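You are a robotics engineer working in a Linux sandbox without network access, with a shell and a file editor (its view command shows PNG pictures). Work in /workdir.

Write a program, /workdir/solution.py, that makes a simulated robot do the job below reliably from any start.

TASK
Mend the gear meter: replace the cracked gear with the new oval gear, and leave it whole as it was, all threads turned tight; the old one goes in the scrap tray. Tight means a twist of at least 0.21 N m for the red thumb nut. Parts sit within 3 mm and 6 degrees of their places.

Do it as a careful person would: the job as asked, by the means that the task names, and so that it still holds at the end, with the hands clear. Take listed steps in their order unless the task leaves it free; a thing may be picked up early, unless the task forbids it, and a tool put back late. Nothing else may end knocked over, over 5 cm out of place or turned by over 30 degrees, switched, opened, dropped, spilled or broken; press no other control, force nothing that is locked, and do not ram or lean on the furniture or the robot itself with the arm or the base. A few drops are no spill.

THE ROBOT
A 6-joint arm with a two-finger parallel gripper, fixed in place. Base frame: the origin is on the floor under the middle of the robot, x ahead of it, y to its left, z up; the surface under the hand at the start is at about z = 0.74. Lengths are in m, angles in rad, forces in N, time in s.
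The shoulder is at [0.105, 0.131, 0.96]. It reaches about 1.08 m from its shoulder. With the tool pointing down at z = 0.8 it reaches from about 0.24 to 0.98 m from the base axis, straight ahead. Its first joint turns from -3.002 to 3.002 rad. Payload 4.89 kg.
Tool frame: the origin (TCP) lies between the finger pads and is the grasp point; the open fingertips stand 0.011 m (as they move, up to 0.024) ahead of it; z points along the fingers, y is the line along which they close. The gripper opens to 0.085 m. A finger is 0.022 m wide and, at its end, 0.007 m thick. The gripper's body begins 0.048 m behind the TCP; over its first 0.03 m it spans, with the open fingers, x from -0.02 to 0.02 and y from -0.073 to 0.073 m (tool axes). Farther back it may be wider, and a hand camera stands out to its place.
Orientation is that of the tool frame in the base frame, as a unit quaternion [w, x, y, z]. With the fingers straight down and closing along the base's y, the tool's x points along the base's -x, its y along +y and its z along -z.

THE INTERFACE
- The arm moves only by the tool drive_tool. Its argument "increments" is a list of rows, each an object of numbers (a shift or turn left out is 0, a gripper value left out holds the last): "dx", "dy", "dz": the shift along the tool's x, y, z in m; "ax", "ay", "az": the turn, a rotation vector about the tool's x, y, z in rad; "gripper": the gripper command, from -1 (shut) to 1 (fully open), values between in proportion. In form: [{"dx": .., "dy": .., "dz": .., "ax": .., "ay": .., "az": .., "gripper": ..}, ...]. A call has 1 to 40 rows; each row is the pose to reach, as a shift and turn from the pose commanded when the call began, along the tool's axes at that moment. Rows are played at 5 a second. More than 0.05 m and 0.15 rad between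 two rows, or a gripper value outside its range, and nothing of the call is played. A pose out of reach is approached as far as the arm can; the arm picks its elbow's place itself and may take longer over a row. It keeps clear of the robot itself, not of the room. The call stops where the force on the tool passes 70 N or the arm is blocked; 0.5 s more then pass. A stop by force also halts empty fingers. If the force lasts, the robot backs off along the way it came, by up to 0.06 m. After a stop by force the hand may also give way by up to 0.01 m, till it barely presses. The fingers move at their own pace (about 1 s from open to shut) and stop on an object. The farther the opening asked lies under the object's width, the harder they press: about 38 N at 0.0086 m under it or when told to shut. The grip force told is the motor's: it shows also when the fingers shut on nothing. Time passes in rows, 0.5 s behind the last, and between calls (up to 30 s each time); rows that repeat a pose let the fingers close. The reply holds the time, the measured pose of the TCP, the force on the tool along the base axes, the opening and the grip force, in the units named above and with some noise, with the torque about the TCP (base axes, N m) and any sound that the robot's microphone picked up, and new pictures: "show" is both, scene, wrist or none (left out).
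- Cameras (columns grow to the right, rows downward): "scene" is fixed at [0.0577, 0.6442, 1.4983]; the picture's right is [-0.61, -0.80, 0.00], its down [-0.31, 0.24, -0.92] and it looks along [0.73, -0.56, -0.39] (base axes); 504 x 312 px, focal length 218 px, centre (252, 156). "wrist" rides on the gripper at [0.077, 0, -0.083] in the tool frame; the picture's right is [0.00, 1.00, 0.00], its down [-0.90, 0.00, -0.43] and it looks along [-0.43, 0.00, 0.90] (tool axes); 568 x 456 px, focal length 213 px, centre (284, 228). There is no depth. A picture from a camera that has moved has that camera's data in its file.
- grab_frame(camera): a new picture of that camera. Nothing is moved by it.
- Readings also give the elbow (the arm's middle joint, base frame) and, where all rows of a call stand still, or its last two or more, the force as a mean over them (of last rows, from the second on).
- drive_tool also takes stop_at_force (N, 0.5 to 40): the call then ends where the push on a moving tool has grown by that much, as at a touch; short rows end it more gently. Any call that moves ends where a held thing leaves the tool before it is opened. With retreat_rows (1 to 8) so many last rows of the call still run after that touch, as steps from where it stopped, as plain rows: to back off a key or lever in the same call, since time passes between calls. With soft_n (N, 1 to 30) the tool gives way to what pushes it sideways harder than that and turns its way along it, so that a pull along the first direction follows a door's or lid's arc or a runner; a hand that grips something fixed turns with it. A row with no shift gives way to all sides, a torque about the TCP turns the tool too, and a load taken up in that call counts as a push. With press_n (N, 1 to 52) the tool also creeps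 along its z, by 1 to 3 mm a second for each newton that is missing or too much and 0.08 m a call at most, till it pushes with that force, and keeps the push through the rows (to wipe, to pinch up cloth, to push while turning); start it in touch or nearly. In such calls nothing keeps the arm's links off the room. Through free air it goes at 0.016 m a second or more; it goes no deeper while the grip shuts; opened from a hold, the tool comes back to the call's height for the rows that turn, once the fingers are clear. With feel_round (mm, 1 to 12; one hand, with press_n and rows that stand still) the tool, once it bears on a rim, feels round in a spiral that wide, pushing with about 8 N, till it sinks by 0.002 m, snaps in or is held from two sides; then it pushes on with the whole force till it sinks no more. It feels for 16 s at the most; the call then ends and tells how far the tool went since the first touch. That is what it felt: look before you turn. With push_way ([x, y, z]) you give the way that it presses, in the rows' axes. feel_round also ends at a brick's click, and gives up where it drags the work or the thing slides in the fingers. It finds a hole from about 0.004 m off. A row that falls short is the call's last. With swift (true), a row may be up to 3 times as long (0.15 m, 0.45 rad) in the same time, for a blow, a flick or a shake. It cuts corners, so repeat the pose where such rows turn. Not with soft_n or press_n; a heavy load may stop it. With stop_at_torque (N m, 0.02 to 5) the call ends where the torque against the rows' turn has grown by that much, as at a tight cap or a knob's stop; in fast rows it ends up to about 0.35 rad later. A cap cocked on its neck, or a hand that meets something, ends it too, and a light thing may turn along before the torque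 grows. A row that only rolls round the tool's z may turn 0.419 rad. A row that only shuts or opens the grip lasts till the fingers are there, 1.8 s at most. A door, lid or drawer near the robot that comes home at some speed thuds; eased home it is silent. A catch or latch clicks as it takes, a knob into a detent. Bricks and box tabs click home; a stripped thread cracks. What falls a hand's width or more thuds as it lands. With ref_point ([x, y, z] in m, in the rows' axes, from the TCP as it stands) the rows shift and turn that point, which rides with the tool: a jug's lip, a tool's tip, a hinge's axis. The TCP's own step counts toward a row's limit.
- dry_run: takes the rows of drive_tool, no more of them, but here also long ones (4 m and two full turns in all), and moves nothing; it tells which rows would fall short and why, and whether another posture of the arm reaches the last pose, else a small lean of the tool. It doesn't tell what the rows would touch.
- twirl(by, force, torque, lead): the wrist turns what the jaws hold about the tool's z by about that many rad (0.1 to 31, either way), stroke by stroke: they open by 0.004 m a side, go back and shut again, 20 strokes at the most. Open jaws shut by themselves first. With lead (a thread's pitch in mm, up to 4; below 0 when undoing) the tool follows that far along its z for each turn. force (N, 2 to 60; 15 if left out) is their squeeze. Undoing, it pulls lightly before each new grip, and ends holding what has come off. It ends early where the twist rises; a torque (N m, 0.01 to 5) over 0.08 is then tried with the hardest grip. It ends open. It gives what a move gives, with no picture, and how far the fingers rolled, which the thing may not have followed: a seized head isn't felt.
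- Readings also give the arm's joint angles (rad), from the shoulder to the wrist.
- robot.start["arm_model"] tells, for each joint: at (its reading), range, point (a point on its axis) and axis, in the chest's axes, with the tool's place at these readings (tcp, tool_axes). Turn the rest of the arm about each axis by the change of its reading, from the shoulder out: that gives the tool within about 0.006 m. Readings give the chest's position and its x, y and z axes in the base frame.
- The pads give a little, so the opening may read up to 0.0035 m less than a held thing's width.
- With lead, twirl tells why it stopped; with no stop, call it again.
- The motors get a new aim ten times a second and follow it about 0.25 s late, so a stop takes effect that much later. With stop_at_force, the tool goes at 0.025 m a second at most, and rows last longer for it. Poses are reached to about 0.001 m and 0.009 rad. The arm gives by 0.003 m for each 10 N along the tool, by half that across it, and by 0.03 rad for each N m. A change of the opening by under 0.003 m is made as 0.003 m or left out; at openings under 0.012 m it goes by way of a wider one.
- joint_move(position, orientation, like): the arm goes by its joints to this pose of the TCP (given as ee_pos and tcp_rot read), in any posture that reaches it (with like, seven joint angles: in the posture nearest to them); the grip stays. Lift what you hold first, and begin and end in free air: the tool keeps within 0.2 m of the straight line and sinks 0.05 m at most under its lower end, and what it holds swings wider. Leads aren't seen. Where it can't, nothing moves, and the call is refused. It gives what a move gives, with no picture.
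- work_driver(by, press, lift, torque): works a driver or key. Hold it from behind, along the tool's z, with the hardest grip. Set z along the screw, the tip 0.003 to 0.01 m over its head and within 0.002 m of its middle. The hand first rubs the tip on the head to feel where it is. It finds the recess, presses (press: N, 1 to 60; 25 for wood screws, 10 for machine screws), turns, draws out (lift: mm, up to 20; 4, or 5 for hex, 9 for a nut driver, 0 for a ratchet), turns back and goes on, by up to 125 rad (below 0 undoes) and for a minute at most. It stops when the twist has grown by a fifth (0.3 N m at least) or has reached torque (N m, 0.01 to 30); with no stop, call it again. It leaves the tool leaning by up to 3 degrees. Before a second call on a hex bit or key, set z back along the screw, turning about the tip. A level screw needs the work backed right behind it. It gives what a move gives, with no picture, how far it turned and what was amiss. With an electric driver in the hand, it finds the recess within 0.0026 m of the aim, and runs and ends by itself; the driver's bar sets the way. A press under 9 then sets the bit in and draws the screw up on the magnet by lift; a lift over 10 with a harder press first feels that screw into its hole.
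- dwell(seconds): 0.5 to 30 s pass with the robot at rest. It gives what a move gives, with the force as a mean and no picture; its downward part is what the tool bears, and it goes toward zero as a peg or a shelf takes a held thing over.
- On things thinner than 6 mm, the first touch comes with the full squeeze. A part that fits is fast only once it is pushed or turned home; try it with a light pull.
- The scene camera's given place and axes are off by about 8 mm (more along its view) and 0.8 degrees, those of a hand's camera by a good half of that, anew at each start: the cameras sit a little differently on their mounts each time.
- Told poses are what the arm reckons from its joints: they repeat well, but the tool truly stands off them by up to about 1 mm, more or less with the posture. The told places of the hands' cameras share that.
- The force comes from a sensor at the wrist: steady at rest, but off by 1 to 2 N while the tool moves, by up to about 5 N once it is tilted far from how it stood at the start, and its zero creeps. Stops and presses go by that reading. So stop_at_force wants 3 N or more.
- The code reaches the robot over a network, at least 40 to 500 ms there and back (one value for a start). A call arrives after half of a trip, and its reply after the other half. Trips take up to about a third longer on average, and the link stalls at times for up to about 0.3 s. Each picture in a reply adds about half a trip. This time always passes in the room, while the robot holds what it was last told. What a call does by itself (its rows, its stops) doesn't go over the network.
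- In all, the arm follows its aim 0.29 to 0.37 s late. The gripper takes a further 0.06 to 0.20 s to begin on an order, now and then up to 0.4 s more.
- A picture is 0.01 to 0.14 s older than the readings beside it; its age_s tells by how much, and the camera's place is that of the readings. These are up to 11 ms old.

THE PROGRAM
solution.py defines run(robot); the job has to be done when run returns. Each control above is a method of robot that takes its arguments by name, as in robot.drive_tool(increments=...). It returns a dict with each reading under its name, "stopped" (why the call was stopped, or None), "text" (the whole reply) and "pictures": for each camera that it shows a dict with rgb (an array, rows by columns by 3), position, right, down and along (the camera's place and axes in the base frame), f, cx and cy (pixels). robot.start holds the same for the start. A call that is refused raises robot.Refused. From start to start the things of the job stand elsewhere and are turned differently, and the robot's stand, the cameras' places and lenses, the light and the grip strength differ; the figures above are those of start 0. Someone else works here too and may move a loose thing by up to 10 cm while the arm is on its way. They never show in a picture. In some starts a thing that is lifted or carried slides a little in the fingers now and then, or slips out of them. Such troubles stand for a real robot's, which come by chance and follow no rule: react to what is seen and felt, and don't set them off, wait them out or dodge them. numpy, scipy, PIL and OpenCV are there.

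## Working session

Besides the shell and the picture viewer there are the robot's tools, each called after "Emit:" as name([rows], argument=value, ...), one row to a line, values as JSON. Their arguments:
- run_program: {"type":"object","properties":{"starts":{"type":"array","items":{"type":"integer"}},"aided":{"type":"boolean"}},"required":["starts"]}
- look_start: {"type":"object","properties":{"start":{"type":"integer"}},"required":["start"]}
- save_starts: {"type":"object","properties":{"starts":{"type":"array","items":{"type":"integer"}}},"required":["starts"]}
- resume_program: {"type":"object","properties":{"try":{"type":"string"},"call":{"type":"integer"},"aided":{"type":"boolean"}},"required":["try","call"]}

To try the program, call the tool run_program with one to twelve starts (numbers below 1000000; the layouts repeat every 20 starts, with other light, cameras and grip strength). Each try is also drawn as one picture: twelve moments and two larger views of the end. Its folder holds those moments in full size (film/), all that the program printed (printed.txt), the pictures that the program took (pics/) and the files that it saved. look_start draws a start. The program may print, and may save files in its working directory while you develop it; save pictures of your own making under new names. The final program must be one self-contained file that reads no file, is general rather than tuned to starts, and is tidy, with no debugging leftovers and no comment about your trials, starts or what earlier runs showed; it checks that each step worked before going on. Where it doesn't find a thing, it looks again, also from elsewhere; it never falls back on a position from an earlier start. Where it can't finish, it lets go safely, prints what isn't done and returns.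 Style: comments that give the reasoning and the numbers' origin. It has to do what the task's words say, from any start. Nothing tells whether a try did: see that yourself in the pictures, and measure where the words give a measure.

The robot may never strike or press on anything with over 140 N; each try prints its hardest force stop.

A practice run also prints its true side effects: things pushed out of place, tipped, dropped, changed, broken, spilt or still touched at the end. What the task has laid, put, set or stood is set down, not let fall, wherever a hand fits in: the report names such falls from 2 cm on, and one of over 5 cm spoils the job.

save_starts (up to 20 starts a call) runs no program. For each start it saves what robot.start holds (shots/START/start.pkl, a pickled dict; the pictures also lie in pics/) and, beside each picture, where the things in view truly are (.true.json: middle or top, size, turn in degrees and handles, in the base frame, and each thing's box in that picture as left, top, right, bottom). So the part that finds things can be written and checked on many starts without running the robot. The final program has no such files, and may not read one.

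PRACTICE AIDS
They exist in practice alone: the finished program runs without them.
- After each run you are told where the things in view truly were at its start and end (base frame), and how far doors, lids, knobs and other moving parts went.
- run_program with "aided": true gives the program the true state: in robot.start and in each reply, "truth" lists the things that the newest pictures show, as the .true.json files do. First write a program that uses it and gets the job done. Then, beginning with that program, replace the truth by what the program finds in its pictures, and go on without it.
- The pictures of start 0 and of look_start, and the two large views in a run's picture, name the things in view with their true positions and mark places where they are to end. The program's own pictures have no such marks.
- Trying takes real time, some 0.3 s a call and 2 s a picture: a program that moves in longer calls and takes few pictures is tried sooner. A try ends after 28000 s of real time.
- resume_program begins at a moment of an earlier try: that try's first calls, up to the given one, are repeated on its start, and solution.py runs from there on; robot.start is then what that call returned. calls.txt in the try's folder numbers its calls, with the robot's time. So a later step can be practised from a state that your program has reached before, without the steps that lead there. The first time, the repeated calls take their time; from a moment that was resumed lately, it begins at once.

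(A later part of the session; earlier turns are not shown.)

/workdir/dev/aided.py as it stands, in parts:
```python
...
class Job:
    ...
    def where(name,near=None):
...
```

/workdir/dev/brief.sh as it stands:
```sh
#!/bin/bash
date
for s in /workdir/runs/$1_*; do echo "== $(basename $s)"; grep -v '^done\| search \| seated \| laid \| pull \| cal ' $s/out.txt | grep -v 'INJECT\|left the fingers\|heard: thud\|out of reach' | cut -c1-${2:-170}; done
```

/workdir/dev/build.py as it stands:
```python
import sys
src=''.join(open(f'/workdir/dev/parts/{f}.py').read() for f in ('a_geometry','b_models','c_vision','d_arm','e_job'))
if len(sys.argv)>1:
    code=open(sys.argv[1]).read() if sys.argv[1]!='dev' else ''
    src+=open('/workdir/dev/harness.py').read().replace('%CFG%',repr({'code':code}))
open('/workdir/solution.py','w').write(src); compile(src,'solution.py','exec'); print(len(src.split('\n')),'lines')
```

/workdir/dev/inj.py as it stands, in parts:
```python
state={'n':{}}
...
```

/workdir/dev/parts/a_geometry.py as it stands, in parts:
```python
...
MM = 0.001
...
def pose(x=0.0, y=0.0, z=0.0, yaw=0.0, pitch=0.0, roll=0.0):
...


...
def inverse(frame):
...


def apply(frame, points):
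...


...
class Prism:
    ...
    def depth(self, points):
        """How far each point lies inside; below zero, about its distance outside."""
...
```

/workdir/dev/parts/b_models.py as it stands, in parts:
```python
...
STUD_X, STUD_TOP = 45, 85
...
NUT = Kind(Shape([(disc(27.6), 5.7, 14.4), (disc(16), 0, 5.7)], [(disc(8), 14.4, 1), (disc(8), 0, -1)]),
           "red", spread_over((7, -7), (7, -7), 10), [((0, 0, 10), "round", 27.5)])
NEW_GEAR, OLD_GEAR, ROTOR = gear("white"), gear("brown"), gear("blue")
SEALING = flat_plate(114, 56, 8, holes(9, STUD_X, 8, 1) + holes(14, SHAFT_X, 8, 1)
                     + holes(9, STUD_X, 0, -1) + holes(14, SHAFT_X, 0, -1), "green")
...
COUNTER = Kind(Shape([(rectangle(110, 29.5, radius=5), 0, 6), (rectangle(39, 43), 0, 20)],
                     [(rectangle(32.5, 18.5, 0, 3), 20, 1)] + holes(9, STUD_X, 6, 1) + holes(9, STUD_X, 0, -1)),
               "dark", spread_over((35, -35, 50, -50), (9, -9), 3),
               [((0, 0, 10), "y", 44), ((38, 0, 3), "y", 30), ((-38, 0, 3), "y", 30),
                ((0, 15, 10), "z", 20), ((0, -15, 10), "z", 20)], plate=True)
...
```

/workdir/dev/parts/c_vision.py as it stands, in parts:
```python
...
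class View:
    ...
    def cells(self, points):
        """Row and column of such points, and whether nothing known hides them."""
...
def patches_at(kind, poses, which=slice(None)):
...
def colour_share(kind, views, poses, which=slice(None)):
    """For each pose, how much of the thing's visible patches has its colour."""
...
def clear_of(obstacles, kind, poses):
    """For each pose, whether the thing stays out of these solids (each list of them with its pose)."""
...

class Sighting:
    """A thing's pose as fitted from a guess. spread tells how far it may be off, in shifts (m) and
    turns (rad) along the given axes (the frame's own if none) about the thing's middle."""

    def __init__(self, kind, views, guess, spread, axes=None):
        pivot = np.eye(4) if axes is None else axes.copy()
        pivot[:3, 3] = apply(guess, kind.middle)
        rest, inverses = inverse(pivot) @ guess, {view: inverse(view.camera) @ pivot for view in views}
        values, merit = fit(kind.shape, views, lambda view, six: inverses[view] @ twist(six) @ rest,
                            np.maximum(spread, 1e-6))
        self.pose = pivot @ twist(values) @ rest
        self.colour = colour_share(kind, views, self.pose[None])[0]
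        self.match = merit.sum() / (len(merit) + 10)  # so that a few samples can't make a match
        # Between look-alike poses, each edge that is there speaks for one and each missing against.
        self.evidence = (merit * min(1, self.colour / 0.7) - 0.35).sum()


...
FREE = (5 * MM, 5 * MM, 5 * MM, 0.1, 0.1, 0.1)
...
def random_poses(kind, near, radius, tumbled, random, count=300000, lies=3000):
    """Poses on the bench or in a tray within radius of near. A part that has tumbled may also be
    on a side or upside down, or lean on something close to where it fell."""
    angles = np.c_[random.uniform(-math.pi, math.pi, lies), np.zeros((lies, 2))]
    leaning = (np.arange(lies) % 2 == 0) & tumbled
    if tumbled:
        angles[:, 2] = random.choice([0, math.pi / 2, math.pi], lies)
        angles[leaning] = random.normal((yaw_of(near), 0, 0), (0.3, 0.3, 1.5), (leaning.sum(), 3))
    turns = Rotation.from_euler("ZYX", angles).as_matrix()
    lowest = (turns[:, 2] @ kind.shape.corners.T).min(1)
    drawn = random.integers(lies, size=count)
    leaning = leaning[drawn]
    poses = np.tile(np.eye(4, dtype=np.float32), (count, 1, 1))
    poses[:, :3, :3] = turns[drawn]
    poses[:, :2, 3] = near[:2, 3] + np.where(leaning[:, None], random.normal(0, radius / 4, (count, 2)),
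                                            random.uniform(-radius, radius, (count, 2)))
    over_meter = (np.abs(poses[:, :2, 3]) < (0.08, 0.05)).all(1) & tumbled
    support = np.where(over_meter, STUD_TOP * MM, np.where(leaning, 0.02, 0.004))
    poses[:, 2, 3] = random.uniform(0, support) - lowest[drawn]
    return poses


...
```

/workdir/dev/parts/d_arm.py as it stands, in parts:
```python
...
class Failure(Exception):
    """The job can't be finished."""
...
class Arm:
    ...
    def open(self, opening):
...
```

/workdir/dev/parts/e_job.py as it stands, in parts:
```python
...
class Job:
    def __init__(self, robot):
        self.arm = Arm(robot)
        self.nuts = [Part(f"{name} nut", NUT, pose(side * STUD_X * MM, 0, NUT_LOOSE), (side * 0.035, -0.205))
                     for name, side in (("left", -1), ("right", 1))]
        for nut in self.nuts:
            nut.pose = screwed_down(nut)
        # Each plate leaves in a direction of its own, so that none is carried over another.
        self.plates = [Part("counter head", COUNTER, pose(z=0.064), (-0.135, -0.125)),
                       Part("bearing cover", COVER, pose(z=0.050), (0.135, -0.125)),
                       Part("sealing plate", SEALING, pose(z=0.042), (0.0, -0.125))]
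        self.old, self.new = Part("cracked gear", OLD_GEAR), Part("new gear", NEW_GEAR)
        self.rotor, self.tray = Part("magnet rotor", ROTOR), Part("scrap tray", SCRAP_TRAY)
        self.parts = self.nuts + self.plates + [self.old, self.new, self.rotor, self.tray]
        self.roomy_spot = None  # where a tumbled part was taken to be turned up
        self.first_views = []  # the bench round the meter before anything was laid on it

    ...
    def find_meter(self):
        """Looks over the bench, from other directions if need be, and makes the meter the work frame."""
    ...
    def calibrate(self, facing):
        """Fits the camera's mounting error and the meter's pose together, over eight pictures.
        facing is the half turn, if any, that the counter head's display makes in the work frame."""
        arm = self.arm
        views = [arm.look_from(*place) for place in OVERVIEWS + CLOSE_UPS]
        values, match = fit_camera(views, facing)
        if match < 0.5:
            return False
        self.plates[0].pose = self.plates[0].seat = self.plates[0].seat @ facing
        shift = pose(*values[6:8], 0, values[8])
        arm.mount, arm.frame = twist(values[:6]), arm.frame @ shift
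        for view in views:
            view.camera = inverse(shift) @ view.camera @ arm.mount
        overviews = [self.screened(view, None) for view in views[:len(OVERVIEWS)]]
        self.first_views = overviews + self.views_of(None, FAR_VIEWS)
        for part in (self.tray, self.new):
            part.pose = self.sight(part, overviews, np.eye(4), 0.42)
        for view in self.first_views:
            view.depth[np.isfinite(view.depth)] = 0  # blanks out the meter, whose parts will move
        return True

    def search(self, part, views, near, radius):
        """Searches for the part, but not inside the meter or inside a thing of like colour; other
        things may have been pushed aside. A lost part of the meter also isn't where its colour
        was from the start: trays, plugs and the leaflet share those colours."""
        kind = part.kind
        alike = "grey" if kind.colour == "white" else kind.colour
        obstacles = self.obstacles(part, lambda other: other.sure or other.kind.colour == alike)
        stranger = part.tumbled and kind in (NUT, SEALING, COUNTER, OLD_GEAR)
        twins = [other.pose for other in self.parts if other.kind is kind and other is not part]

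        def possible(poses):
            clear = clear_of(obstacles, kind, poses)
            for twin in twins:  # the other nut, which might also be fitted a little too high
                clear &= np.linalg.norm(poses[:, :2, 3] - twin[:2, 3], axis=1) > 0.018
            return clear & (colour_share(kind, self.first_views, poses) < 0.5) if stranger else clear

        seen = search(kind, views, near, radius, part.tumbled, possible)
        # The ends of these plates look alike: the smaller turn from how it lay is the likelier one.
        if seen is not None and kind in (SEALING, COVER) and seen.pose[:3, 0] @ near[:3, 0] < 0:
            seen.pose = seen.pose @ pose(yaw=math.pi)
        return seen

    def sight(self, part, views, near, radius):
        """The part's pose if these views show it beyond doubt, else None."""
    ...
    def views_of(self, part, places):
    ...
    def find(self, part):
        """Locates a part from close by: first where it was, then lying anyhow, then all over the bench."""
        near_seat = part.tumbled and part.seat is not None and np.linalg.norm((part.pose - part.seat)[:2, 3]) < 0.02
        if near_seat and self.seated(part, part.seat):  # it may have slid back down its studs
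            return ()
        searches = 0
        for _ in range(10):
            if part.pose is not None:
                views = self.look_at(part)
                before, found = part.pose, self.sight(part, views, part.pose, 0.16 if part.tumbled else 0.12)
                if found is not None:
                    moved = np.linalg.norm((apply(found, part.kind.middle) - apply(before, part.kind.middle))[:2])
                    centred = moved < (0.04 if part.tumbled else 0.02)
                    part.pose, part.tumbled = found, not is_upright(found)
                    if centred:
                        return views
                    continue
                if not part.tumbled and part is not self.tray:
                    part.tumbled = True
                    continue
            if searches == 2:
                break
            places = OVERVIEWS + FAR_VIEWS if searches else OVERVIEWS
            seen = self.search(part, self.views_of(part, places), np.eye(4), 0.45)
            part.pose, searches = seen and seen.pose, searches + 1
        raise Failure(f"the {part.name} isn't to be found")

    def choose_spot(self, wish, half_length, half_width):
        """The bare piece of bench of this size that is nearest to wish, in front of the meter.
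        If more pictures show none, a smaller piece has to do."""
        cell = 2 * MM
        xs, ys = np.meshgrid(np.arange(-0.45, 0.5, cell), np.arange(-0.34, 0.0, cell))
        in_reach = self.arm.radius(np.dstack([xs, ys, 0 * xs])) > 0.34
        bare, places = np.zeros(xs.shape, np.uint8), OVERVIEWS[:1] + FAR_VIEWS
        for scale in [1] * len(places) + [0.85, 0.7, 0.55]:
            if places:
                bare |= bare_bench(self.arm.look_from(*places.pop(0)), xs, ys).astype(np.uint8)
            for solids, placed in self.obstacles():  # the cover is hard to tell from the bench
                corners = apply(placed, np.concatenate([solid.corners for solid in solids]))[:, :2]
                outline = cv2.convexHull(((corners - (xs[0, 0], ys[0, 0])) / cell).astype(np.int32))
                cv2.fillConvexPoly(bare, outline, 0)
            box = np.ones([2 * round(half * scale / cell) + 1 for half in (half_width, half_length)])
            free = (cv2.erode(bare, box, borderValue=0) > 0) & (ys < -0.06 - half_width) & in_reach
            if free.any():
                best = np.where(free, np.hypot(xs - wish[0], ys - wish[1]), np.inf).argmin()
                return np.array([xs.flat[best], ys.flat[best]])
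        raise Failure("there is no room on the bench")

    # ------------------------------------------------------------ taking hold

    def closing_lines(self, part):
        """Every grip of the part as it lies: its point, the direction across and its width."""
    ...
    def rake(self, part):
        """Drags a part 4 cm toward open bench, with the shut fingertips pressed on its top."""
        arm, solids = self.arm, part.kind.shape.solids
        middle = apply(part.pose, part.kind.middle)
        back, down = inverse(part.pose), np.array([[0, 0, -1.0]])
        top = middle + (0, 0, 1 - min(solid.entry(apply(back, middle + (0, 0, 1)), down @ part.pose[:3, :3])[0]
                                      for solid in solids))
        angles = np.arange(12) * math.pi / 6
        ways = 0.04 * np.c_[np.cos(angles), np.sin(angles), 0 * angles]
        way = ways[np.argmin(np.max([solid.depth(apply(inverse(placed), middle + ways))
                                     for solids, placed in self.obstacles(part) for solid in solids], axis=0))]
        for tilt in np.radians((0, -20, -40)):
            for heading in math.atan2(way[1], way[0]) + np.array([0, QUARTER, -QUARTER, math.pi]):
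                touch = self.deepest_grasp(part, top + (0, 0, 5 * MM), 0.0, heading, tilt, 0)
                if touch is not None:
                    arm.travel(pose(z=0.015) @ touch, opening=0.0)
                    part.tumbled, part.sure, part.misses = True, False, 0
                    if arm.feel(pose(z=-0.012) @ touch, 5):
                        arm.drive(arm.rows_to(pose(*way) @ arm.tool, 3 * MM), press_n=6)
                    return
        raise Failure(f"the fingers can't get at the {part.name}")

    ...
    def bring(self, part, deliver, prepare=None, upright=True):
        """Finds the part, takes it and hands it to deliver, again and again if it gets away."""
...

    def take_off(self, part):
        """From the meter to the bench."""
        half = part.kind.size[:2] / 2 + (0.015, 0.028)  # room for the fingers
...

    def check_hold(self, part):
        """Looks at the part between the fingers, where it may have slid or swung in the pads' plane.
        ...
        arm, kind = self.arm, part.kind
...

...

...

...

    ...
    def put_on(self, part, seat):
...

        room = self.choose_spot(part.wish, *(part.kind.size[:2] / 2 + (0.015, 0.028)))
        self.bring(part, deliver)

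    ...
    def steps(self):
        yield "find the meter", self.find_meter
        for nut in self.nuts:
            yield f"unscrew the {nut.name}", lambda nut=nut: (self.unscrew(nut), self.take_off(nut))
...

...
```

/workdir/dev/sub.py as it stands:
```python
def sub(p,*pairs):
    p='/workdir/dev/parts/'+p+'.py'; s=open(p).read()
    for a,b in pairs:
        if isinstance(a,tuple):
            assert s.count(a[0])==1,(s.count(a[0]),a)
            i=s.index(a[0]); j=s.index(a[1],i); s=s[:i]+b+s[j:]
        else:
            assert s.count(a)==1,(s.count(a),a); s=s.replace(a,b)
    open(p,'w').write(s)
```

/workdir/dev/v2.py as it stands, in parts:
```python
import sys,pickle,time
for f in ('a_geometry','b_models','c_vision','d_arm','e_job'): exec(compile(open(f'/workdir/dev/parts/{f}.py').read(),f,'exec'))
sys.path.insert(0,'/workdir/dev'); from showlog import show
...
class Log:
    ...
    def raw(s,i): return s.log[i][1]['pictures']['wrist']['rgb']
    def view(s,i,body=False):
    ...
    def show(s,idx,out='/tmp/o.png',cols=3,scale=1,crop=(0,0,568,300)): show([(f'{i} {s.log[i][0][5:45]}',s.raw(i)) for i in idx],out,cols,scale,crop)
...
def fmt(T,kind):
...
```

```bash
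cd /workdir; grep -n "laid\|search white" runs/023_start315/out.txt | head -8; awk '$1>=160 && $1<=260' runs/023_start315/trace.txt | grep -v "look_from" | cut -c1-150 | head -40;  awk '$1>=160 && $1<=260' runs/023_start315/trace.txt | grep -o "^[0-9]* .*PIC[0-9]*" | awk '{printf "%s:%s ",$1,$NF}'; grep -v "^done" runs/023_start315/out.txt | sed -n '9,26p' | cut -c1-110
```

```text
5:    24 search white 3  [22.8, -101.8, 16.0] yaw 162.3 tilt 0 m0.75 c0.88 e0.144
7:    61 laid left nut True [-35.7, -205.3, 7.2] yaw -0.2 tilt 0
9:    97 laid right nut True [33.6, -206.6, 7.2] yaw -0.1 tilt 0
11:    112 laid counter head True [-135.8, -126.9, 10.0] yaw 0.2 tilt 0
17:    143 laid bearing cover True [134.1, -125.9, 7.0] yaw 0.4 tilt 0
49:    346 laid sealing plate True [133.9, -240.8, 4.0] yaw -0.3 tilt 0
55:    380 search white 2  [56.3, -160.5, 16.7] yaw -21.3 tilt 0 m0.69 c0.82 e0.126
56:    384 search white 2  [56.5, -160.9, 15.9] yaw 157.5 tilt 0 m0.74 c0.95 e0.114
178 518 move<travel<rake<plan_grasp [23.3, -82.6, 124.6] h90 t0 F[-0.2, 0.5, 0.2] w0.0 
179 519 move<travel<rake<plan_grasp [24.5, -81.0, 57.2] h90 t0 F[0.1, 0.7, 0.3] w0.0 
180 522 feel<rake<plan_grasp<put_right [24.4, -82.0, 39.3] h90 t0 F[-0.1, 0.6, 0.6] w0.0 stopped in row 12: the force on the tool changed b
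181 526 rake<plan_grasp<put_right<bring [63.8, -82.1, 41.3] h90 t0 F[-0.3, 3.9, 6.1] w0.0 
182 527 open<let_go<bring<take_off [63.7, -81.8, 42.5] h90 t0 F[-0.2, 1.5, 2.4] w11.5 
183 532 feel<let_go<bring<take_off [64.3, -82.3, 73.7] h90 t0 F[0.1, 0.3, -0.6] w11.9 
205 572 move<travel<rake<plan_grasp [68.0, -80.3, 124.4] h-0 t0 F[0.1, 0.4, 0.5] w0.0 
206 573 move<travel<rake<plan_grasp [68.1, -80.2, 46.2] h0 t0 F[0.2, 0.0, 0.2] w0.0 
207 575 feel<rake<plan_grasp<put_right [68.1, -80.1, 41.2] h0 t0 F[0.2, 0.7, 0.8] w0.0 stopped in row 5: the force on the tool changed by
208 578 rake<plan_grasp<put_right<bring [107.9, -80.5, 41.2] h-0 t0 F[0.3, 2.4, 5.5] w0.0 
209 580 open<let_go<bring<take_off [107.9, -80.1, 42.8] h-0 t0 F[1.1, 0.5, 3.1] w11.5 
210 585 feel<let_go<bring<take_off [108.8, -80.3, 73.9] h0 t0 F[-0.2, 0.3, -0.6] w11.9 
224 612 move<travel<rake<plan_grasp [108.1, -82.9, 125.3] h60 t0 F[0.1, 0.3, 0.2] w0.0 
225 613 move<travel<rake<plan_grasp [108.2, -83.2, 54.9] h60 t0 F[-0.1, 0.4, 0.1] w0.0 
226 616 feel<rake<plan_grasp<put_right [107.3, -82.7, 43.4] h60 t0 F[0.6, 0.3, 0.9] w0.0 stopped in row 9: the force on the tool changed by
227 619 rake<plan_grasp<put_right<bring [126.8, -48.9, 34.7] h60 t0 F[-0.8, 1.2, 3.4] w0.0 
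228 621 open<let_go<bring<take_off [126.7, -49.1, 35.5] h60 t0 F[0.1, 0.5, 1.5] w11.9 
229 626 feel<let_go<bring<take_off [127.1, -48.1, 68.6] h60 t0 F[0.1, 0.2, -0.8] w11.9 
243 651 move<travel<rake<plan_grasp [116.9, -78.6, 125.4] h60 t0 F[0.2, 0.8, -0.1] w0.0 
244 652 move<travel<rake<plan_grasp [117.4, -77.6, 45.6] h60 t0 F[0.0, 0.5, 0.5] w0.0 
245 654 feel<rake<plan_grasp<put_right [117.3, -77.5, 42.1] h60 t0 F[0.2, 0.5, 0.6] w0.0 stopped in row 5: the force on the tool changed by
246 657 rake<plan_grasp<put_right<bring [137.1, -43.8, 33.3] h60 t0 F[-0.3, 0.5, 1.4] w0.0 
247 659 open<let_go<bring<take_off [137.2, -42.7, 33.7] h60 t0 F[-0.6, 0.8, 1.2] w11.9 
248 663 feel<let_go<bring<take_off [137.0, -42.7, 68.3] h60 t0 F[0.1, 0.3, -0.4] w11.9 
161:PIC21 163:PIC22 165:PIC23 167:PIC24 169:PIC25 171:PIC26 173:PIC27 175:PIC28 177:PIC29 186:PIC30 188:PIC31 190:PIC32 192:PIC33 194:PIC34 196:PIC35 198:PIC36 200:PIC37 202:PIC38 204:PIC39 213:PIC40 215:PIC41 217:PIC42 219:PIC43 221:PIC44 223:PIC45 232:PIC46 234:PIC47 236:PIC48 238:PIC49 240:PIC50 242:PIC51 251:PIC52 253:PIC53 255:PIC54 257:PIC55 259:PIC56     122 INJECT bearing cover
bearing cover: it left the fingers; looking again
    125 LOST bearing cover [-0.0, -0.3, 106.4] yaw -0.3 tilt 0
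    131 seated bearing cover [-0.9, 0.3, 2.0, -8.3, 11.1, 2.2] m0.80 c1.00
    143 laid bearing cover True [134.1, -125.9, 7.0] yaw 0.4 tilt 0
    154 INJECT sealing plate
sealing plate: it left the fingers; looking again
    157 LOST sealing plate [19.0, -32.9, 103.5] yaw 0.2 tilt 0
    167 search green 4 T [24.1, -81.8, 11.3] yaw 6.0 tilt 16 m0.82 c1.00 e0.239
    175 search green 4 T [24.1, -81.7, 11.4] yaw -174.0 tilt 16 m0.81 c1.00 e0.249
sealing plate: the fingers had no room, so it was drawn out; looking again
    183 LOST sealing plate [24.1, -81.7, 11.4] yaw 6.0 tilt 16
    194 search green 4 T [68.3, -80.7, 11.6] yaw -174.7 tilt 17 m0.82 c1.00 e0.258
    202 search green 4 T [68.2, -80.8, 11.7] yaw 5.2 tilt 163 m0.82 c1.00 e0.270
sealing plate: the fingers had no room, so it was drawn out; looking again
    210 LOST sealing plate [68.2, -80.8, 11.7] yaw 5.2 tilt 17
    221 search green 4 T [107.6, -83.1, 11.9] yaw -0.3 tilt 18 m0.84 c1.00 e0.285
sealing plate: the fingers had no room, so it was drawn out; looking again
```

```bash
cd /workdir; cat > /tmp/a.py <<'E'
exec(open('/workdir/dev/v2.py').read())
L=Log('023_start315')
show([(str(i),L.raw(i)[30:280,130:430]) for i in (24,34,44,55)],'/tmp/o.png',4)
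E
python3 /tmp/a.py; grep -v "^done" runs/023_start315/out.txt | sed -n '/459 INJECT/,$p' | grep "search\|LOST" | head -14 | cut -c1-110
```

```text
    462 LOST sealing plate [19.6, -34.5, 102.8] yaw -0.4 tilt 0
    470 search green 4 T [40.9, -152.8, 11.0] yaw -141.3 tilt 173 m0.86 c1.00 e0.285
    478 search green 4 T [40.8, -152.8, 11.1] yaw 38.6 tilt 173 m0.85 c1.00 e0.252
    501 search green 4 T [229.5, -247.8, 3.4] yaw 0.3 tilt 0 m0.84 c1.00 e0.268
    510 LOST sealing plate [79.3, -85.9, 102.1] yaw 0.3 tilt 0
    518 search green 4 T [131.7, -141.6, 17.1] yaw -179.9 tilt 1 m0.83 c1.00 e0.259
    522 search green 2  [132.2, -140.2, 7.9] yaw -0.2 tilt 0 m0.43 c1.00 e0.041
    530 search green 4 T [131.4, -141.6, 16.9] yaw -180.0 tilt 179 m0.84 c1.00 e0.265
    536 LOST sealing plate [131.3, -141.6, 16.9] yaw -0.0 tilt 0
    545 search green 4 T [132.0, -165.9, 12.9] yaw -1.3 tilt 159 m0.86 c1.00 e0.293
    557 LOST sealing plate [132.0, -165.9, 12.9] yaw -1.3 tilt 21
    566 search green 4 T [131.8, -189.0, 3.7] yaw -1.4 tilt 179 m0.84 c1.00 e0.266
    572 LOST sealing plate [131.8, -189.0, 4.0] yaw -1.4 tilt 0
    581 search green 4 T [132.7, -229.2, 3.7] yaw -1.3 tilt 1 m0.86 c1.00 e0.267
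```

View /tmp/o.png

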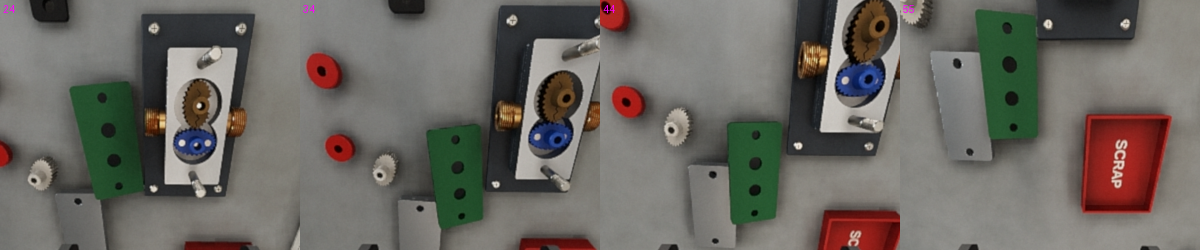

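```bash
cd /workdir; grep -o "^[0-9]* .*PIC[0-9]*" runs/023_start319/trace.txt | awk '$1<=25 || $1>=535 {printf "%s:%s ",$1,$NF}'; cat > /tmp/a.py <<'E'
exec(open('/workdir/dev/v2.py').read())
L=Log('023_start319'); n=len(L.log)
vs=[L.view(i,True) for i in range(n-5,n)]
first=[L.view(i,True) for i in (2,3,4,10,11)]
T=pose(0.118,-0.326)
for v in vs+first: 
    print(colour_share(NUT,[v],T[None]),v.cells(apply(inverse(v.camera)@T,NUT.patches))[1].sum(),end=' ')
s=Sighting(NUT,vs,T,FREE); print(fmt(s.pose,NUT),s.match)
for v in first: v.depth[np.isfinite(v.depth)]=0
for pos in (lambda p:True, lambda p:colour_share(NUT,first,p)<0.5):
    r=search(NUT,vs,np.eye(4),0.45,True,pos); print(r and (fmt(r.pose,NUT),r.match))
P=random_poses(NUT,np.eye(4),0.45,True,np.random.default_rng(0)); k=colour_share(NUT,vs,P,slice(2))>0.6
print(k.sum(),(np.linalg.norm(P[k,:2,3]-T[:2,3],axis=1)<0.02).sum())
E
python3 /tmp/a.py
```

```text
2:PIC0 4:PIC1 6:PIC2 8:PIC3 10:PIC4 12:PIC5 14:PIC6 16:PIC7 18:PIC8 20:PIC9 22:PIC10 24:PIC11 536:PIC136 538:PIC137 540:PIC138 542:PIC139 544:PIC140 546:PIC141 548:PIC142 550:PIC143 552:PIC144 554:PIC145 556:PIC146 558:PIC147 [1.] 2 [0.] 0 [0.] 0 [0.] 0 [1.] 4 [0.] 0 [0.] 0 [0.] 0 [0.] 0 [0.] 4 [117.6, -327.0, 4.7] yaw 0.3 tilt 4 0.6907290362633508
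('[401.6, 38.0, 5.3] yaw 43.3 tilt 49', np.float64(0.7733583715021992))
None
6122 87
```

```bash
cd /workdir; cat > /tmp/e.py <<'E'
exec(open('/workdir/dev/sub.py').read())
sub('e_job',
(('    def search(self, part, views, near, radius):','        seen = search(kind, views'),
'''    def search(self, part, views, near, radius):
        """Searches for the part, but not inside the meter or inside a thing of like colour; other
        things may have been pushed aside. A lost part of the meter also isn't where its colour
        was from the start: trays, plugs and the leaflet share those colours."""
        kind = part.kind
        alike = "grey" if kind.colour == "white" else kind.colour
        obstacles = self.obstacles(part, lambda other: other.sure or other.kind.colour == alike)
        stranger = part.tumbled and kind in (NUT, SEALING, COUNTER, OLD_GEAR)
        twins = [other.pose for other in self.parts if other.kind is kind and other is not part]

        def possible(poses):
            clear = clear_of(obstacles, kind, poses) & is_supported(kind, poses)
            for twin in twins:  # the other nut, which might also be fitted a little too high
                clear &= np.linalg.norm(poses[:, :2, 3] - twin[:2, 3], axis=1) > 0.018
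            if stranger:  # the wider the search, the more look-alikes, and so the stricter
                clear &= colour_share(kind, self.first_views, poses) < (0.5 if radius < 0.2 else 0.1)
            return clear

'''),
('self.views_of(part, places), np.eye(4), 0.45)','self.views_of(part, places), np.eye(4), 0.6 if searches else 0.4)'),
('''            if searches == 2:
                break
''','''            if searches == 2:
                break
'''),
('''        for part in (self.tray, self.new):
            part.pose = self.sight(part, overviews, np.eye(4), 0.42)
''','''        for part in (self.tray, self.new):
            part.pose = self.sight(part, overviews, np.eye(4), 0.42)
'''),
(('        angles = np.arange(12) * math.pi / 6\n        ways','        for tilt in np.radians((0, -20, -40)):'),
'''        angles = np.arange(12) * math.pi / 6
        ways = 0.04 * np.c_[np.cos(angles), np.sin(angles), 0 * angles]
        footprints = apply(part.pose, part.kind.shape.points) * (1, 1, 0) + (0, 0, 3 * MM) + ways[:, None]
        crowding = sum(np.maximum(solid.depth(apply(inverse(placed), footprints)) + 0.02, 0).sum(1)
                       for others, placed in self.obstacles(part) for solid in others)
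        way = ways[np.argmin(crowding + 100 * ways[:, 1])]  # all else equal, toward the robot
'''),
(('    def take_off(self, part):','    def check_hold'),
'''    def share_out_bench(self):
        """Gives the part that comes off last the first choice of place, so none is carried over another."""
        parts = self.plates[::-1] + self.nuts
        homes = [part.pose for part in parts]
        for part in parts:
            part.wish = self.spot_for(part)
            part.pose = pose(*part.wish)
        for part, home in zip(parts, homes):
            part.pose = home

    def take_off(self, part):
        """From the meter to the bench."""
        self.bring(part, self.lay_down, lambda: self.spot_for(part))

'''),
('''        room = self.choose_spot(part.wish, *(part.kind.size[:2] / 2 + (0.015, 0.028)))
''','''        room = self.spot_for(part)
'''),
('''        raise Failure("there is no room on the bench")
''','''        raise Failure("there is no room on the bench")

    def spot_for(self, part):
        return self.choose_spot(part.wish, *(part.kind.size[:2] / 2 + (0.015, 0.028)))  # with room for the fingers
'''),
('np.hypot(xs - wish[0], ys - wish[1])','np.hypot(xs - wish[0], 2 * (ys - wish[1]))'),
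('''that is nearest to wish, in front of the meter.
        If more pictures show none, a smaller piece has to do."""''','''that is nearest to wish, rather beside it than before
        it, in front of the meter. If more pictures show none, a smaller piece has to do."""'''),
('''        yield "find the meter", self.find_meter
''','''        yield "find the meter", lambda: (self.find_meter(), self.share_out_bench())
'''),
('''        # Each plate leaves in a direction of its own, so that none is carried over another.
''',''),
)
sub('c_vision',
('''class Sighting:''','''def is_supported(kind, poses):
    """For each pose, whether the thing is on the meter, or on the bench or a flat thing lying there.
    The bench ends at the leaflet, 0.25 m behind the meter at most."""
    low = patches_at(kind, poses)[..., 2].min(1)
    return (low > -3 * MM) & ((low < 0.035) | over_meter(poses)) & (poses[:, 1, 3] < 0.25)


def over_meter(poses):
    return (np.abs(poses[:, :2, 3]) < (0.08, 0.05)).all(1)


class Sighting:'''),
('''    over_meter = (np.abs(poses[:, :2, 3]) < (0.08, 0.05)).all(1) & tumbled
    support = np.where(over_meter, STUD_TOP''','''    support = np.where(over_meter(poses) & tumbled, STUD_TOP'''),
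)
E
python3 /tmp/e.py; python3 dev/build.py; grep -n "def search(self" -A3 dev/parts/e_job.py | head -2; cat > /tmp/a.py <<'E'
exec(open('/workdir/dev/v2.py').read())
for name,last in (('023_start319',None),):
    L=Log(name); n=len(L.log)
    vs=[L.view(i,True) for i in range(n-5,n)]
    first=[L.view(i,True) for i in (2,3,4,10,11)]
    for v in first: v.depth[np.isfinite(v.depth)]=0
    r=search(NUT,vs,np.eye(4),0.6,True,lambda p:(colour_share(NUT,first,p)<0.1)&is_supported(NUT,p)&(np.linalg.norm(p[:,:2,3]-(-0.045,0),axis=1)>0.018)); print(r and (fmt(r.pose,NUT),r.match))
import glob,json
# where does the new gear start, in the meter's frame?
for d in sorted(glob.glob('/workdir/shots/*'))[:0]: print(d)
E
python3 /tmp/a.py; grep -h "search white 3" runs/02*/out.txt | awk '{print $5,$6}' | sort -u -t, -k2 -n | tail -4;  grep -v "^done\|text" runs/023_start310/out.txt | sed -n '/INJECT left/,$p' | grep "search\|LOST" | cut -c1-110 | head -8
```

```text
1446 lines
122:    def search(self, part, views, near, radius):
123-        """Searches for the part, but not inside the meter or inside a thing of like colour; other
('[117.9, -328.5, 2.9] yaw -145.7 tilt 22', np.float64(0.7605518833049261))
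[35.3, 114.1,
[-212.6, 183.3,
[-212.6, 183.9,
[227.1, 220.4,
    482 LOST left nut [-41.9, -68.5, 106.3] yaw 0.2 tilt 0
    490 search red 4 T [91.4, -23.3, 20.3] yaw 89.5 tilt 64 m0.54 c0.99 e0.069
    498 search red 4 T [141.8, 3.6, 7.9] yaw 113.5 tilt 149 m0.57 c0.57 e0.022
    504 search red 3 T [19.4, 321.9, 27.9] yaw 9.8 tilt 130 m0.55 c0.96 e0.032
    520 search red 4 T [54.5, 250.0, 82.9] yaw -11.8 tilt 25 m0.72 c0.91 e0.104
    536 search red 4 T [61.4, 253.9, 64.8] yaw -4.8 tilt 18 m0.63 c1.00 e0.084
    543 LOST left nut [61.4, 253.9, 64.8] yaw -4.8 tilt 18
    559 search red 4 T [59.6, 250.4, 77.2] yaw 178.2 tilt 13 m0.60 c0.97 e0.068
```

```bash
cd /workdir; cat > /tmp/e.py <<'E'
exec(open('/workdir/dev/sub.py').read())
sub('c_vision',
('''or on the bench or a flat thing lying there.
    The bench ends at the leaflet, 0.25 m behind the meter at most."""''','''or on the bench or a flat thing lying there."""'''),
(''' & (poses[:, 1, 3] < 0.25)''',''))
sub('e_job',
('''(0.5 if radius < 0.2 else 0.1)
''','''(0.5 if radius < 0.2 else 0.1)
                clear &= poses[:, 1, 3] < 0.2  # farther back, the leaflet stands
'''))
E
python3 /tmp/e.py; python3 dev/build.py dev/inj.py
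```

```text
1501 lines
```

Emit:
run_program(starts=[401,403,405,407,411,412,413,417], aided=true)

```text
start 401: the program ran to its end; ended at 1979 s after 887 calls; force stops 0; side effects: tl red lead was pushed out of place; gm scrap was pushed out of place; picture: runs/024_start401/film.png
truly, at the start (base frame, m): oval gear middle [0.585, 0.055, 0.755], turned -89.0 degrees; sealing plate middle [0.72, -0.06, 0.786], turned -90.0 degrees; bearing cover middle [0.72, -0.06, 0.797], turned -90.0 degrees; counter head middle [0.72, -0.06, 0.814], turned -90.0 degrees; red thumb nut middle [0.72, -0.015, 0.818], turned -90.0 degrees; red thumb nut middle [0.72, -0.105, 0.818], turned -90.0 degrees; scrap tray top [0.77, -0.275, 0.744], turned -90.0 degrees; red lead middle [0.651, -0.492, 0.743]; blue lead middle [0.652, -0.612, 0.743]; red plug middle [0.758, -0.46, 0.746], turned -90.0 degrees; red plug middle [0.758, -0.524, 0.746], turned -90.0 degrees
truly, at the end (base frame, m): sealing plate middle [0.72, -0.06, 0.786], turned -90.0 degrees; bearing cover middle [0.72, -0.059, 0.797], turned -90.0 degrees; counter head middle [0.72, -0.06, 0.814], turned -90.0 degrees; red thumb nut middle [0.363, -0.01, 0.754], turned 172.0 degrees; red thumb nut middle [0.514, -0.094, 0.748], turned 9.0 degrees; cracked gear middle [0.623, -0.369, 0.755], turned -179.0 degrees; scrap tray top [0.623, -0.365, 0.744], turned -89.0 degrees; scrap tray middle [0.623, -0.365, 0.751], turned -89.0 degrees; blue lead middle [0.652, -0.612, 0.743]; blue plug middle [0.76, -0.58, 0.746], turned -90.0 degrees; red plug middle [0.484, -0.304, 0.746], turned -135.0 degrees; blue plug middle [0.76, -0.644, 0.746], turned -90.0 degrees; red plug middle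 [0.49, -0.263, 0.747], turned -91.0 degrees; red lead middle [0.395, -0.244, 0.743]

start 403: the program ran to its end; ended at 1244 s after 537 calls; force stops 0; side effects: none; picture: runs/024_start403/film.png
truly, at the start (base frame, m): oval gear middle [0.648, -0.001, 0.755], turned -127.0 degrees; sealing plate middle [0.77, -0.06, 0.786], turned -90.0 degrees; bearing cover middle [0.77, -0.06, 0.797], turned -90.0 degrees; counter head middle [0.77, -0.06, 0.814], turned -90.0 degrees; red thumb nut middle [0.77, -0.105, 0.818], turned -90.0 degrees; scrap tray top [0.82, -0.275, 0.744], turned -90.0 degrees; red lead middle [0.701, -0.492, 0.743]
truly, at the end (base frame, m): sealing plate middle [0.769, -0.06, 0.786], turned -90.0 degrees; bearing cover middle [0.77, -0.06, 0.797], turned -90.0 degrees; counter head middle [0.769, -0.06, 0.814], turned -90.0 degrees; red thumb nut middle [0.77, -0.015, 0.825], turned 6.0 degrees; red thumb nut middle [0.77, -0.105, 0.825], turned 14.0 degrees; cracked gear middle [0.819, -0.276, 0.759], turned -92.0 degrees; scrap tray top [0.82, -0.275, 0.744], turned -90.0 degrees; gear meter leaflet middle [0.994, -0.078, 0.873], turned -88.0 degrees; scrap tray middle [0.82, -0.275, 0.751], turned -90.0 degrees; green spares tray middle [0.82, 0.145, 0.745], turned -90.0 degrees; spanner middle [0.51, 0.095, 0.744], turned -87.0 degrees; red plug middle [0.808, -0.46, 0.746], turned -90.0 degrees; red lead middle [0.701, -0.492, 0.743]

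start 405: the program ran to its end; ended at 1753 s after 773 calls; force stops 0; side effects: none; picture: runs/024_start405/film.png
truly, at the start (base frame, m): oval gear middle [0.59, -0.002, 0.755], turned 97.0 degrees; sealing plate middle [0.72, -0.06, 0.786], turned -90.0 degrees; bearing cover middle [0.72, -0.06, 0.797], turned -90.0 degrees; counter head middle [0.72, -0.06, 0.814], turned -90.0 degrees; red thumb nut middle [0.72, -0.015, 0.818], turned -90.0 degrees; red thumb nut middle [0.72, -0.105, 0.818], turned -90.0 degrees; scrap tray top [0.77, -0.275, 0.744], turned -90.0 degrees; spanner middle [0.46, 0.095, 0.744], turned -87.0 degrees
truly, at the end (base frame, m): sealing plate middle [0.72, -0.06, 0.786], turned -90.0 degrees; bearing cover middle [0.72, -0.06, 0.797], turned -90.0 degrees; counter head middle [0.72, -0.06, 0.814], turned -90.0 degrees; red thumb nut middle [0.72, -0.015, 0.825], turned 30.0 degrees; red thumb nut middle [0.72, -0.105, 0.825], turned -36.0 degrees; cracked gear middle [0.771, -0.274, 0.755], turned 0.0 degrees; scrap tray top [0.77, -0.275, 0.744], turned -90.0 degrees; scrap tray middle [0.77, -0.275, 0.751], turned -90.0 degrees; gear meter leaflet middle [0.967, -0.173, 0.873], turned -86.0 degrees; green spares tray middle [0.77, 0.145, 0.745], turned -90.0 degrees; spanner middle [0.46, 0.095, 0.744], turned -87.0 degrees; red plug middle [0.758, -0.46, 0.746], turned -90.0 degrees; red lead middle [0.651, -0.492, 0.743]

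start 407: the program ran to its end; ended at 1453 s after 557 calls; force stops 0; side effects: none; picture: runs/024_start407/film.png
truly, at the start (base frame, m): oval gear middle [0.506, -0.162, 0.755], turned -138.0 degrees; sealing plate middle [0.67, -0.16, 0.786], turned -90.0 degrees; bearing cover middle [0.67, -0.16, 0.797], turned -90.0 degrees; counter head middle [0.67, -0.16, 0.814], turned -90.0 degrees; red thumb nut middle [0.67, -0.115, 0.818], turned -90.0 degrees; red thumb nut middle [0.67, -0.205, 0.818], turned -90.0 degrees; scrap tray top [0.72, -0.375, 0.744], turned -90.0 degrees
truly, at the end (base frame, m): sealing plate middle [0.67, -0.16, 0.786], turned -90.0 degrees; bearing cover middle [0.67, -0.16, 0.797], turned -90.0 degrees; counter head middle [0.67, -0.16, 0.814], turned -90.0 degrees; red thumb nut middle [0.67, -0.115, 0.825], turned -14.0 degrees; red thumb nut middle [0.67, -0.205, 0.825], turned -66.0 degrees; cracked gear middle [0.72, -0.375, 0.759], turned -90.0 degrees; scrap tray top [0.72, -0.375, 0.744], turned -90.0 degrees; scrap tray middle [0.72, -0.375, 0.751], turned -90.0 degrees; gear meter leaflet middle [0.945, -0.265, 0.873], turned -96.0 degrees; green spares tray middle [0.72, 0.045, 0.745], turned -90.0 degrees; spanner middle [0.41, -0.005, 0.744], turned -87.0 degrees; red plug middle [0.708, -0.56, 0.746], turned -90.0 degrees; red lead middle [0.602, -0.592, 0.743]

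start 411: the program ran to its end; ended at 1275 s after 595 calls; force stops 0; side effects: none; picture: runs/024_start411/film.png
truly, at the start (base frame, m): oval gear middle [0.647, 0.009, 0.755], turned -54.0 degrees; sealing plate middle [0.77, -0.06, 0.786], turned -90.0 degrees; bearing cover middle [0.77, -0.06, 0.797], turned -90.0 degrees; counter head middle [0.77, -0.06, 0.814], turned -90.0 degrees; red thumb nut middle [0.77, -0.015, 0.818], turned -90.0 degrees; red thumb nut middle [0.77, -0.105, 0.818], turned -90.0 degrees; scrap tray top [0.82, -0.275, 0.744], turned -90.0 degrees; spanner middle [0.51, 0.095, 0.744], turned -87.0 degrees; green spares tray middle [0.82, 0.145, 0.745], turned -90.0 degrees
truly, at the end (base frame, m): sealing plate middle [0.771, -0.06, 0.786], turned -90.0 degrees; bearing cover middle [0.77, -0.06, 0.797], turned -90.0 degrees; counter head middle [0.77, -0.059, 0.814], turned -90.0 degrees; red thumb nut middle [0.77, -0.015, 0.825], turned -15.0 degrees; red thumb nut middle [0.77, -0.105, 0.825], turned -18.0 degrees; cracked gear middle [0.821, -0.275, 0.759], turned -91.0 degrees; scrap tray top [0.82, -0.275, 0.744], turned -90.0 degrees; scrap tray middle [0.82, -0.275, 0.751], turned -90.0 degrees; green spares tray middle [0.82, 0.145, 0.745], turned -90.0 degrees; gear meter leaflet middle [1.034, 0.074, 0.873], turned -91.0 degrees; spanner middle [0.51, 0.095, 0.744], turned -87.0 degrees; red plug middle [0.808, -0.46, 0.746], turned -90.0 degrees; red lead middle [0.701, -0.492, 0.743]

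start 412: the program ran to its end; ended at 1642 s after 724 calls; force stops 0; side effects: none; picture: runs/024_start412/film.png
truly, at the start (base frame, m): oval gear middle [0.528, 0.056, 0.755], turned 128.0 degrees; sealing plate middle [0.67, 0.04, 0.786], turned -90.0 degrees; bearing cover middle [0.67, 0.04, 0.797], turned -90.0 degrees; counter head middle [0.67, 0.04, 0.814], turned -90.0 degrees; red thumb nut middle [0.67, 0.085, 0.818], turned -90.0 degrees; red thumb nut middle [0.67, -0.005, 0.818], turned -90.0 degrees; scrap tray top [0.72, -0.175, 0.744], turned -90.0 degrees; spanner middle [0.41, 0.195, 0.744], turned -87.0 degrees; green spares tray middle [0.72, 0.245, 0.745], turned -90.0 degrees
truly, at the end (base frame, m): sealing plate middle [0.669, 0.04, 0.786], turned -90.0 degrees; bearing cover middle [0.67, 0.04, 0.797], turned -90.0 degrees; counter head middle [0.67, 0.04, 0.814], turned -90.0 degrees; red thumb nut middle [0.67, 0.085, 0.825], turned 27.0 degrees; red thumb nut middle [0.67, -0.005, 0.825], turned -47.0 degrees; cracked gear middle [0.72, -0.175, 0.759], turned -91.0 degrees; scrap tray top [0.72, -0.175, 0.744], turned -90.0 degrees; scrap tray middle [0.72, -0.175, 0.751], turned -90.0 degrees; gear meter leaflet middle [0.907, 0.127, 0.873], turned -99.0 degrees; green spares tray middle [0.72, 0.245, 0.745], turned -90.0 degrees; spanner middle [0.41, 0.195, 0.744], turned -87.0 degrees; red plug middle [0.708, -0.36, 0.746], turned -90.0 degrees; red lead middle [0.601, -0.392, 0.743]

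start 413: the program ran to its end; ended at 1214 s after 526 calls; force stops 0; side effects: none; picture: runs/024_start413/film.png
truly, at the start (base frame, m): oval gear middle [0.547, 0.017, 0.755], turned -13.0 degrees; sealing plate middle [0.72, -0.01, 0.786], turned -90.0 degrees; bearing cover middle [0.72, -0.01, 0.797], turned -90.0 degrees; counter head middle [0.72, -0.01, 0.814], turned -90.0 degrees; red thumb nut middle [0.72, 0.035, 0.818], turned -90.0 degrees; scrap tray top [0.77, -0.225, 0.744], turned -90.0 degrees; red lead middle [0.651, -0.442, 0.743]
truly, at the end (base frame, m): sealing plate middle [0.72, -0.01, 0.786], turned -90.0 degrees; bearing cover middle [0.72, -0.01, 0.797], turned -90.0 degrees; counter head middle [0.721, -0.01, 0.814], turned -90.0 degrees; red thumb nut middle [0.72, 0.035, 0.825], turned -18.0 degrees; red thumb nut middle [0.72, -0.055, 0.825], turned -20.0 degrees; cracked gear middle [0.77, -0.224, 0.759], turned -90.0 degrees; scrap tray top [0.77, -0.225, 0.744], turned -90.0 degrees; scrap tray middle [0.77, -0.225, 0.751], turned -90.0 degrees; gear meter leaflet middle [0.97, -0.018, 0.873], turned -88.0 degrees; green spares tray middle [0.77, 0.195, 0.745], turned -90.0 degrees; spanner middle [0.46, 0.145, 0.744], turned -87.0 degrees; red plug middle [0.758, -0.41, 0.746], turned -90.0 degrees; red lead middle [0.651, -0.442, 0.743]

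start 417: the program ran to its end; ended at 1736 s after 821 calls; force stops 0; side effects: none; picture: runs/024_start417/film.png
truly, at the start (base frame, m): oval gear middle [0.188, 0.833, 0.755], turned -34.0 degrees; sealing plate middle [0.375, 0.573, 0.786], turned -45.0 degrees; bearing cover middle [0.375, 0.573, 0.797], turned -45.0 degrees; counter head middle [0.375, 0.573, 0.814], turned -45.0 degrees; red thumb nut middle [0.343, 0.605, 0.818], turned -45.0 degrees; red thumb nut middle [0.407, 0.541, 0.818], turned -45.0 degrees; scrap tray top [0.562, 0.456, 0.744], turned -45.0 degrees; red lead middle [0.632, 0.218, 0.743]; blue lead middle [0.717, 0.134, 0.743]; red plug middle [0.73, 0.271, 0.746], turned -45.0 degrees; red plug middle [0.684, 0.317, 0.746], turned -45.0 degrees; blue plug middle [0.77, 0.233, 0.746], turned -45.0 degrees; blue plug middle [0.816, 0.188, 0.746], turned -45.0 degrees
truly, at the end (base frame, m): sealing plate middle [0.375, 0.573, 0.786], turned -45.0 degrees; bearing cover middle [0.375, 0.572, 0.797], turned -45.0 degrees; counter head middle [0.375, 0.572, 0.814], turned -45.0 degrees; red thumb nut middle [0.343, 0.605, 0.825], turned -150.0 degrees; red thumb nut middle [0.407, 0.541, 0.825], turned 30.0 degrees; cracked gear middle [0.563, 0.456, 0.755], turned -136.0 degrees; scrap tray top [0.562, 0.456, 0.744], turned -45.0 degrees; scrap tray middle [0.562, 0.456, 0.751], turned -45.0 degrees; gear meter leaflet middle [0.614, 0.708, 0.873], turned -42.0 degrees; green spares tray middle [0.266, 0.752, 0.745], turned -45.0 degrees; spanner middle [0.081, 0.498, 0.744], turned -42.0 degrees; red plug middle [0.684, 0.317, 0.746], turned -45.0 degrees; red lead middle [0.632, 0.218, 0.743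]
```

```bash
cd /workdir; python3 dev/build.py; dev/brief.sh 024 | grep -v "LOST" | uniq -c | head -70; grep -c INJECT runs/024*/out.txt | tr '\n' ' '
```

```text
1446 lines
      1 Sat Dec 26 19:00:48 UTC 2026
      1 == 024_start401
      3 cracked gear: the fingers had no room, so it was drawn out; looking again
      1 cracked gear: the fingers met something; looking again
      1 cracked gear: the fingers had no room, so it was drawn out; looking again
      4 cracked gear: the fingers met something; looking again
      1 left nut: the fingers met something; looking again
      1 left nut: the fingers had no room, so it was drawn out; looking again
      1 Stopped, because the left nut isn't to be found. Not done: screw on the left nut; screw on the right nut.
      1 END 877 1978.7
      1 == 024_start403
      1 END 527 1244.0
      1 == 024_start405
      1 counter head: the fingers had no room, so it was drawn out; looking again
      1 cracked gear: it found nothing to stand on; looking again
      1 left nut: it has been moved; looking again
      1 END 755 1752.8
      1 == 024_start407
      1 left nut: it has been moved; looking again
      1 END 545 1452.9
      1 == 024_start411
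      1 new gear: the fingers met something; looking again
      1     488 HOLD counter head True [ 0. -0. -5. -0.  0.  0.]
      1     572 text ['the tool went since the first touch: [0.0, 0.0001, -0.0005]']
      1 END 579 1275.2
      1 == 024_start412
      1 left nut: it has been moved; looking again
      1 END 704 1642.0
      1 == 024_start413
      1 END 514 1214.3
      1 == 024_start417
      1 bearing cover: it has been moved; looking again
      1 cracked gear: the fingers had no room, so it was drawn out; looking again
      1 END 803 1735.5
runs/024_start401/out.txt:5 runs/024_start403/out.txt:5 runs/024_start405/out.txt:9 runs/024_start407/out.txt:6 runs/024_start411/out.txt:8 runs/024_start412/out.txt:10 runs/024_start413/out.txt:6 runs/024_start417/out.txt:9 
```

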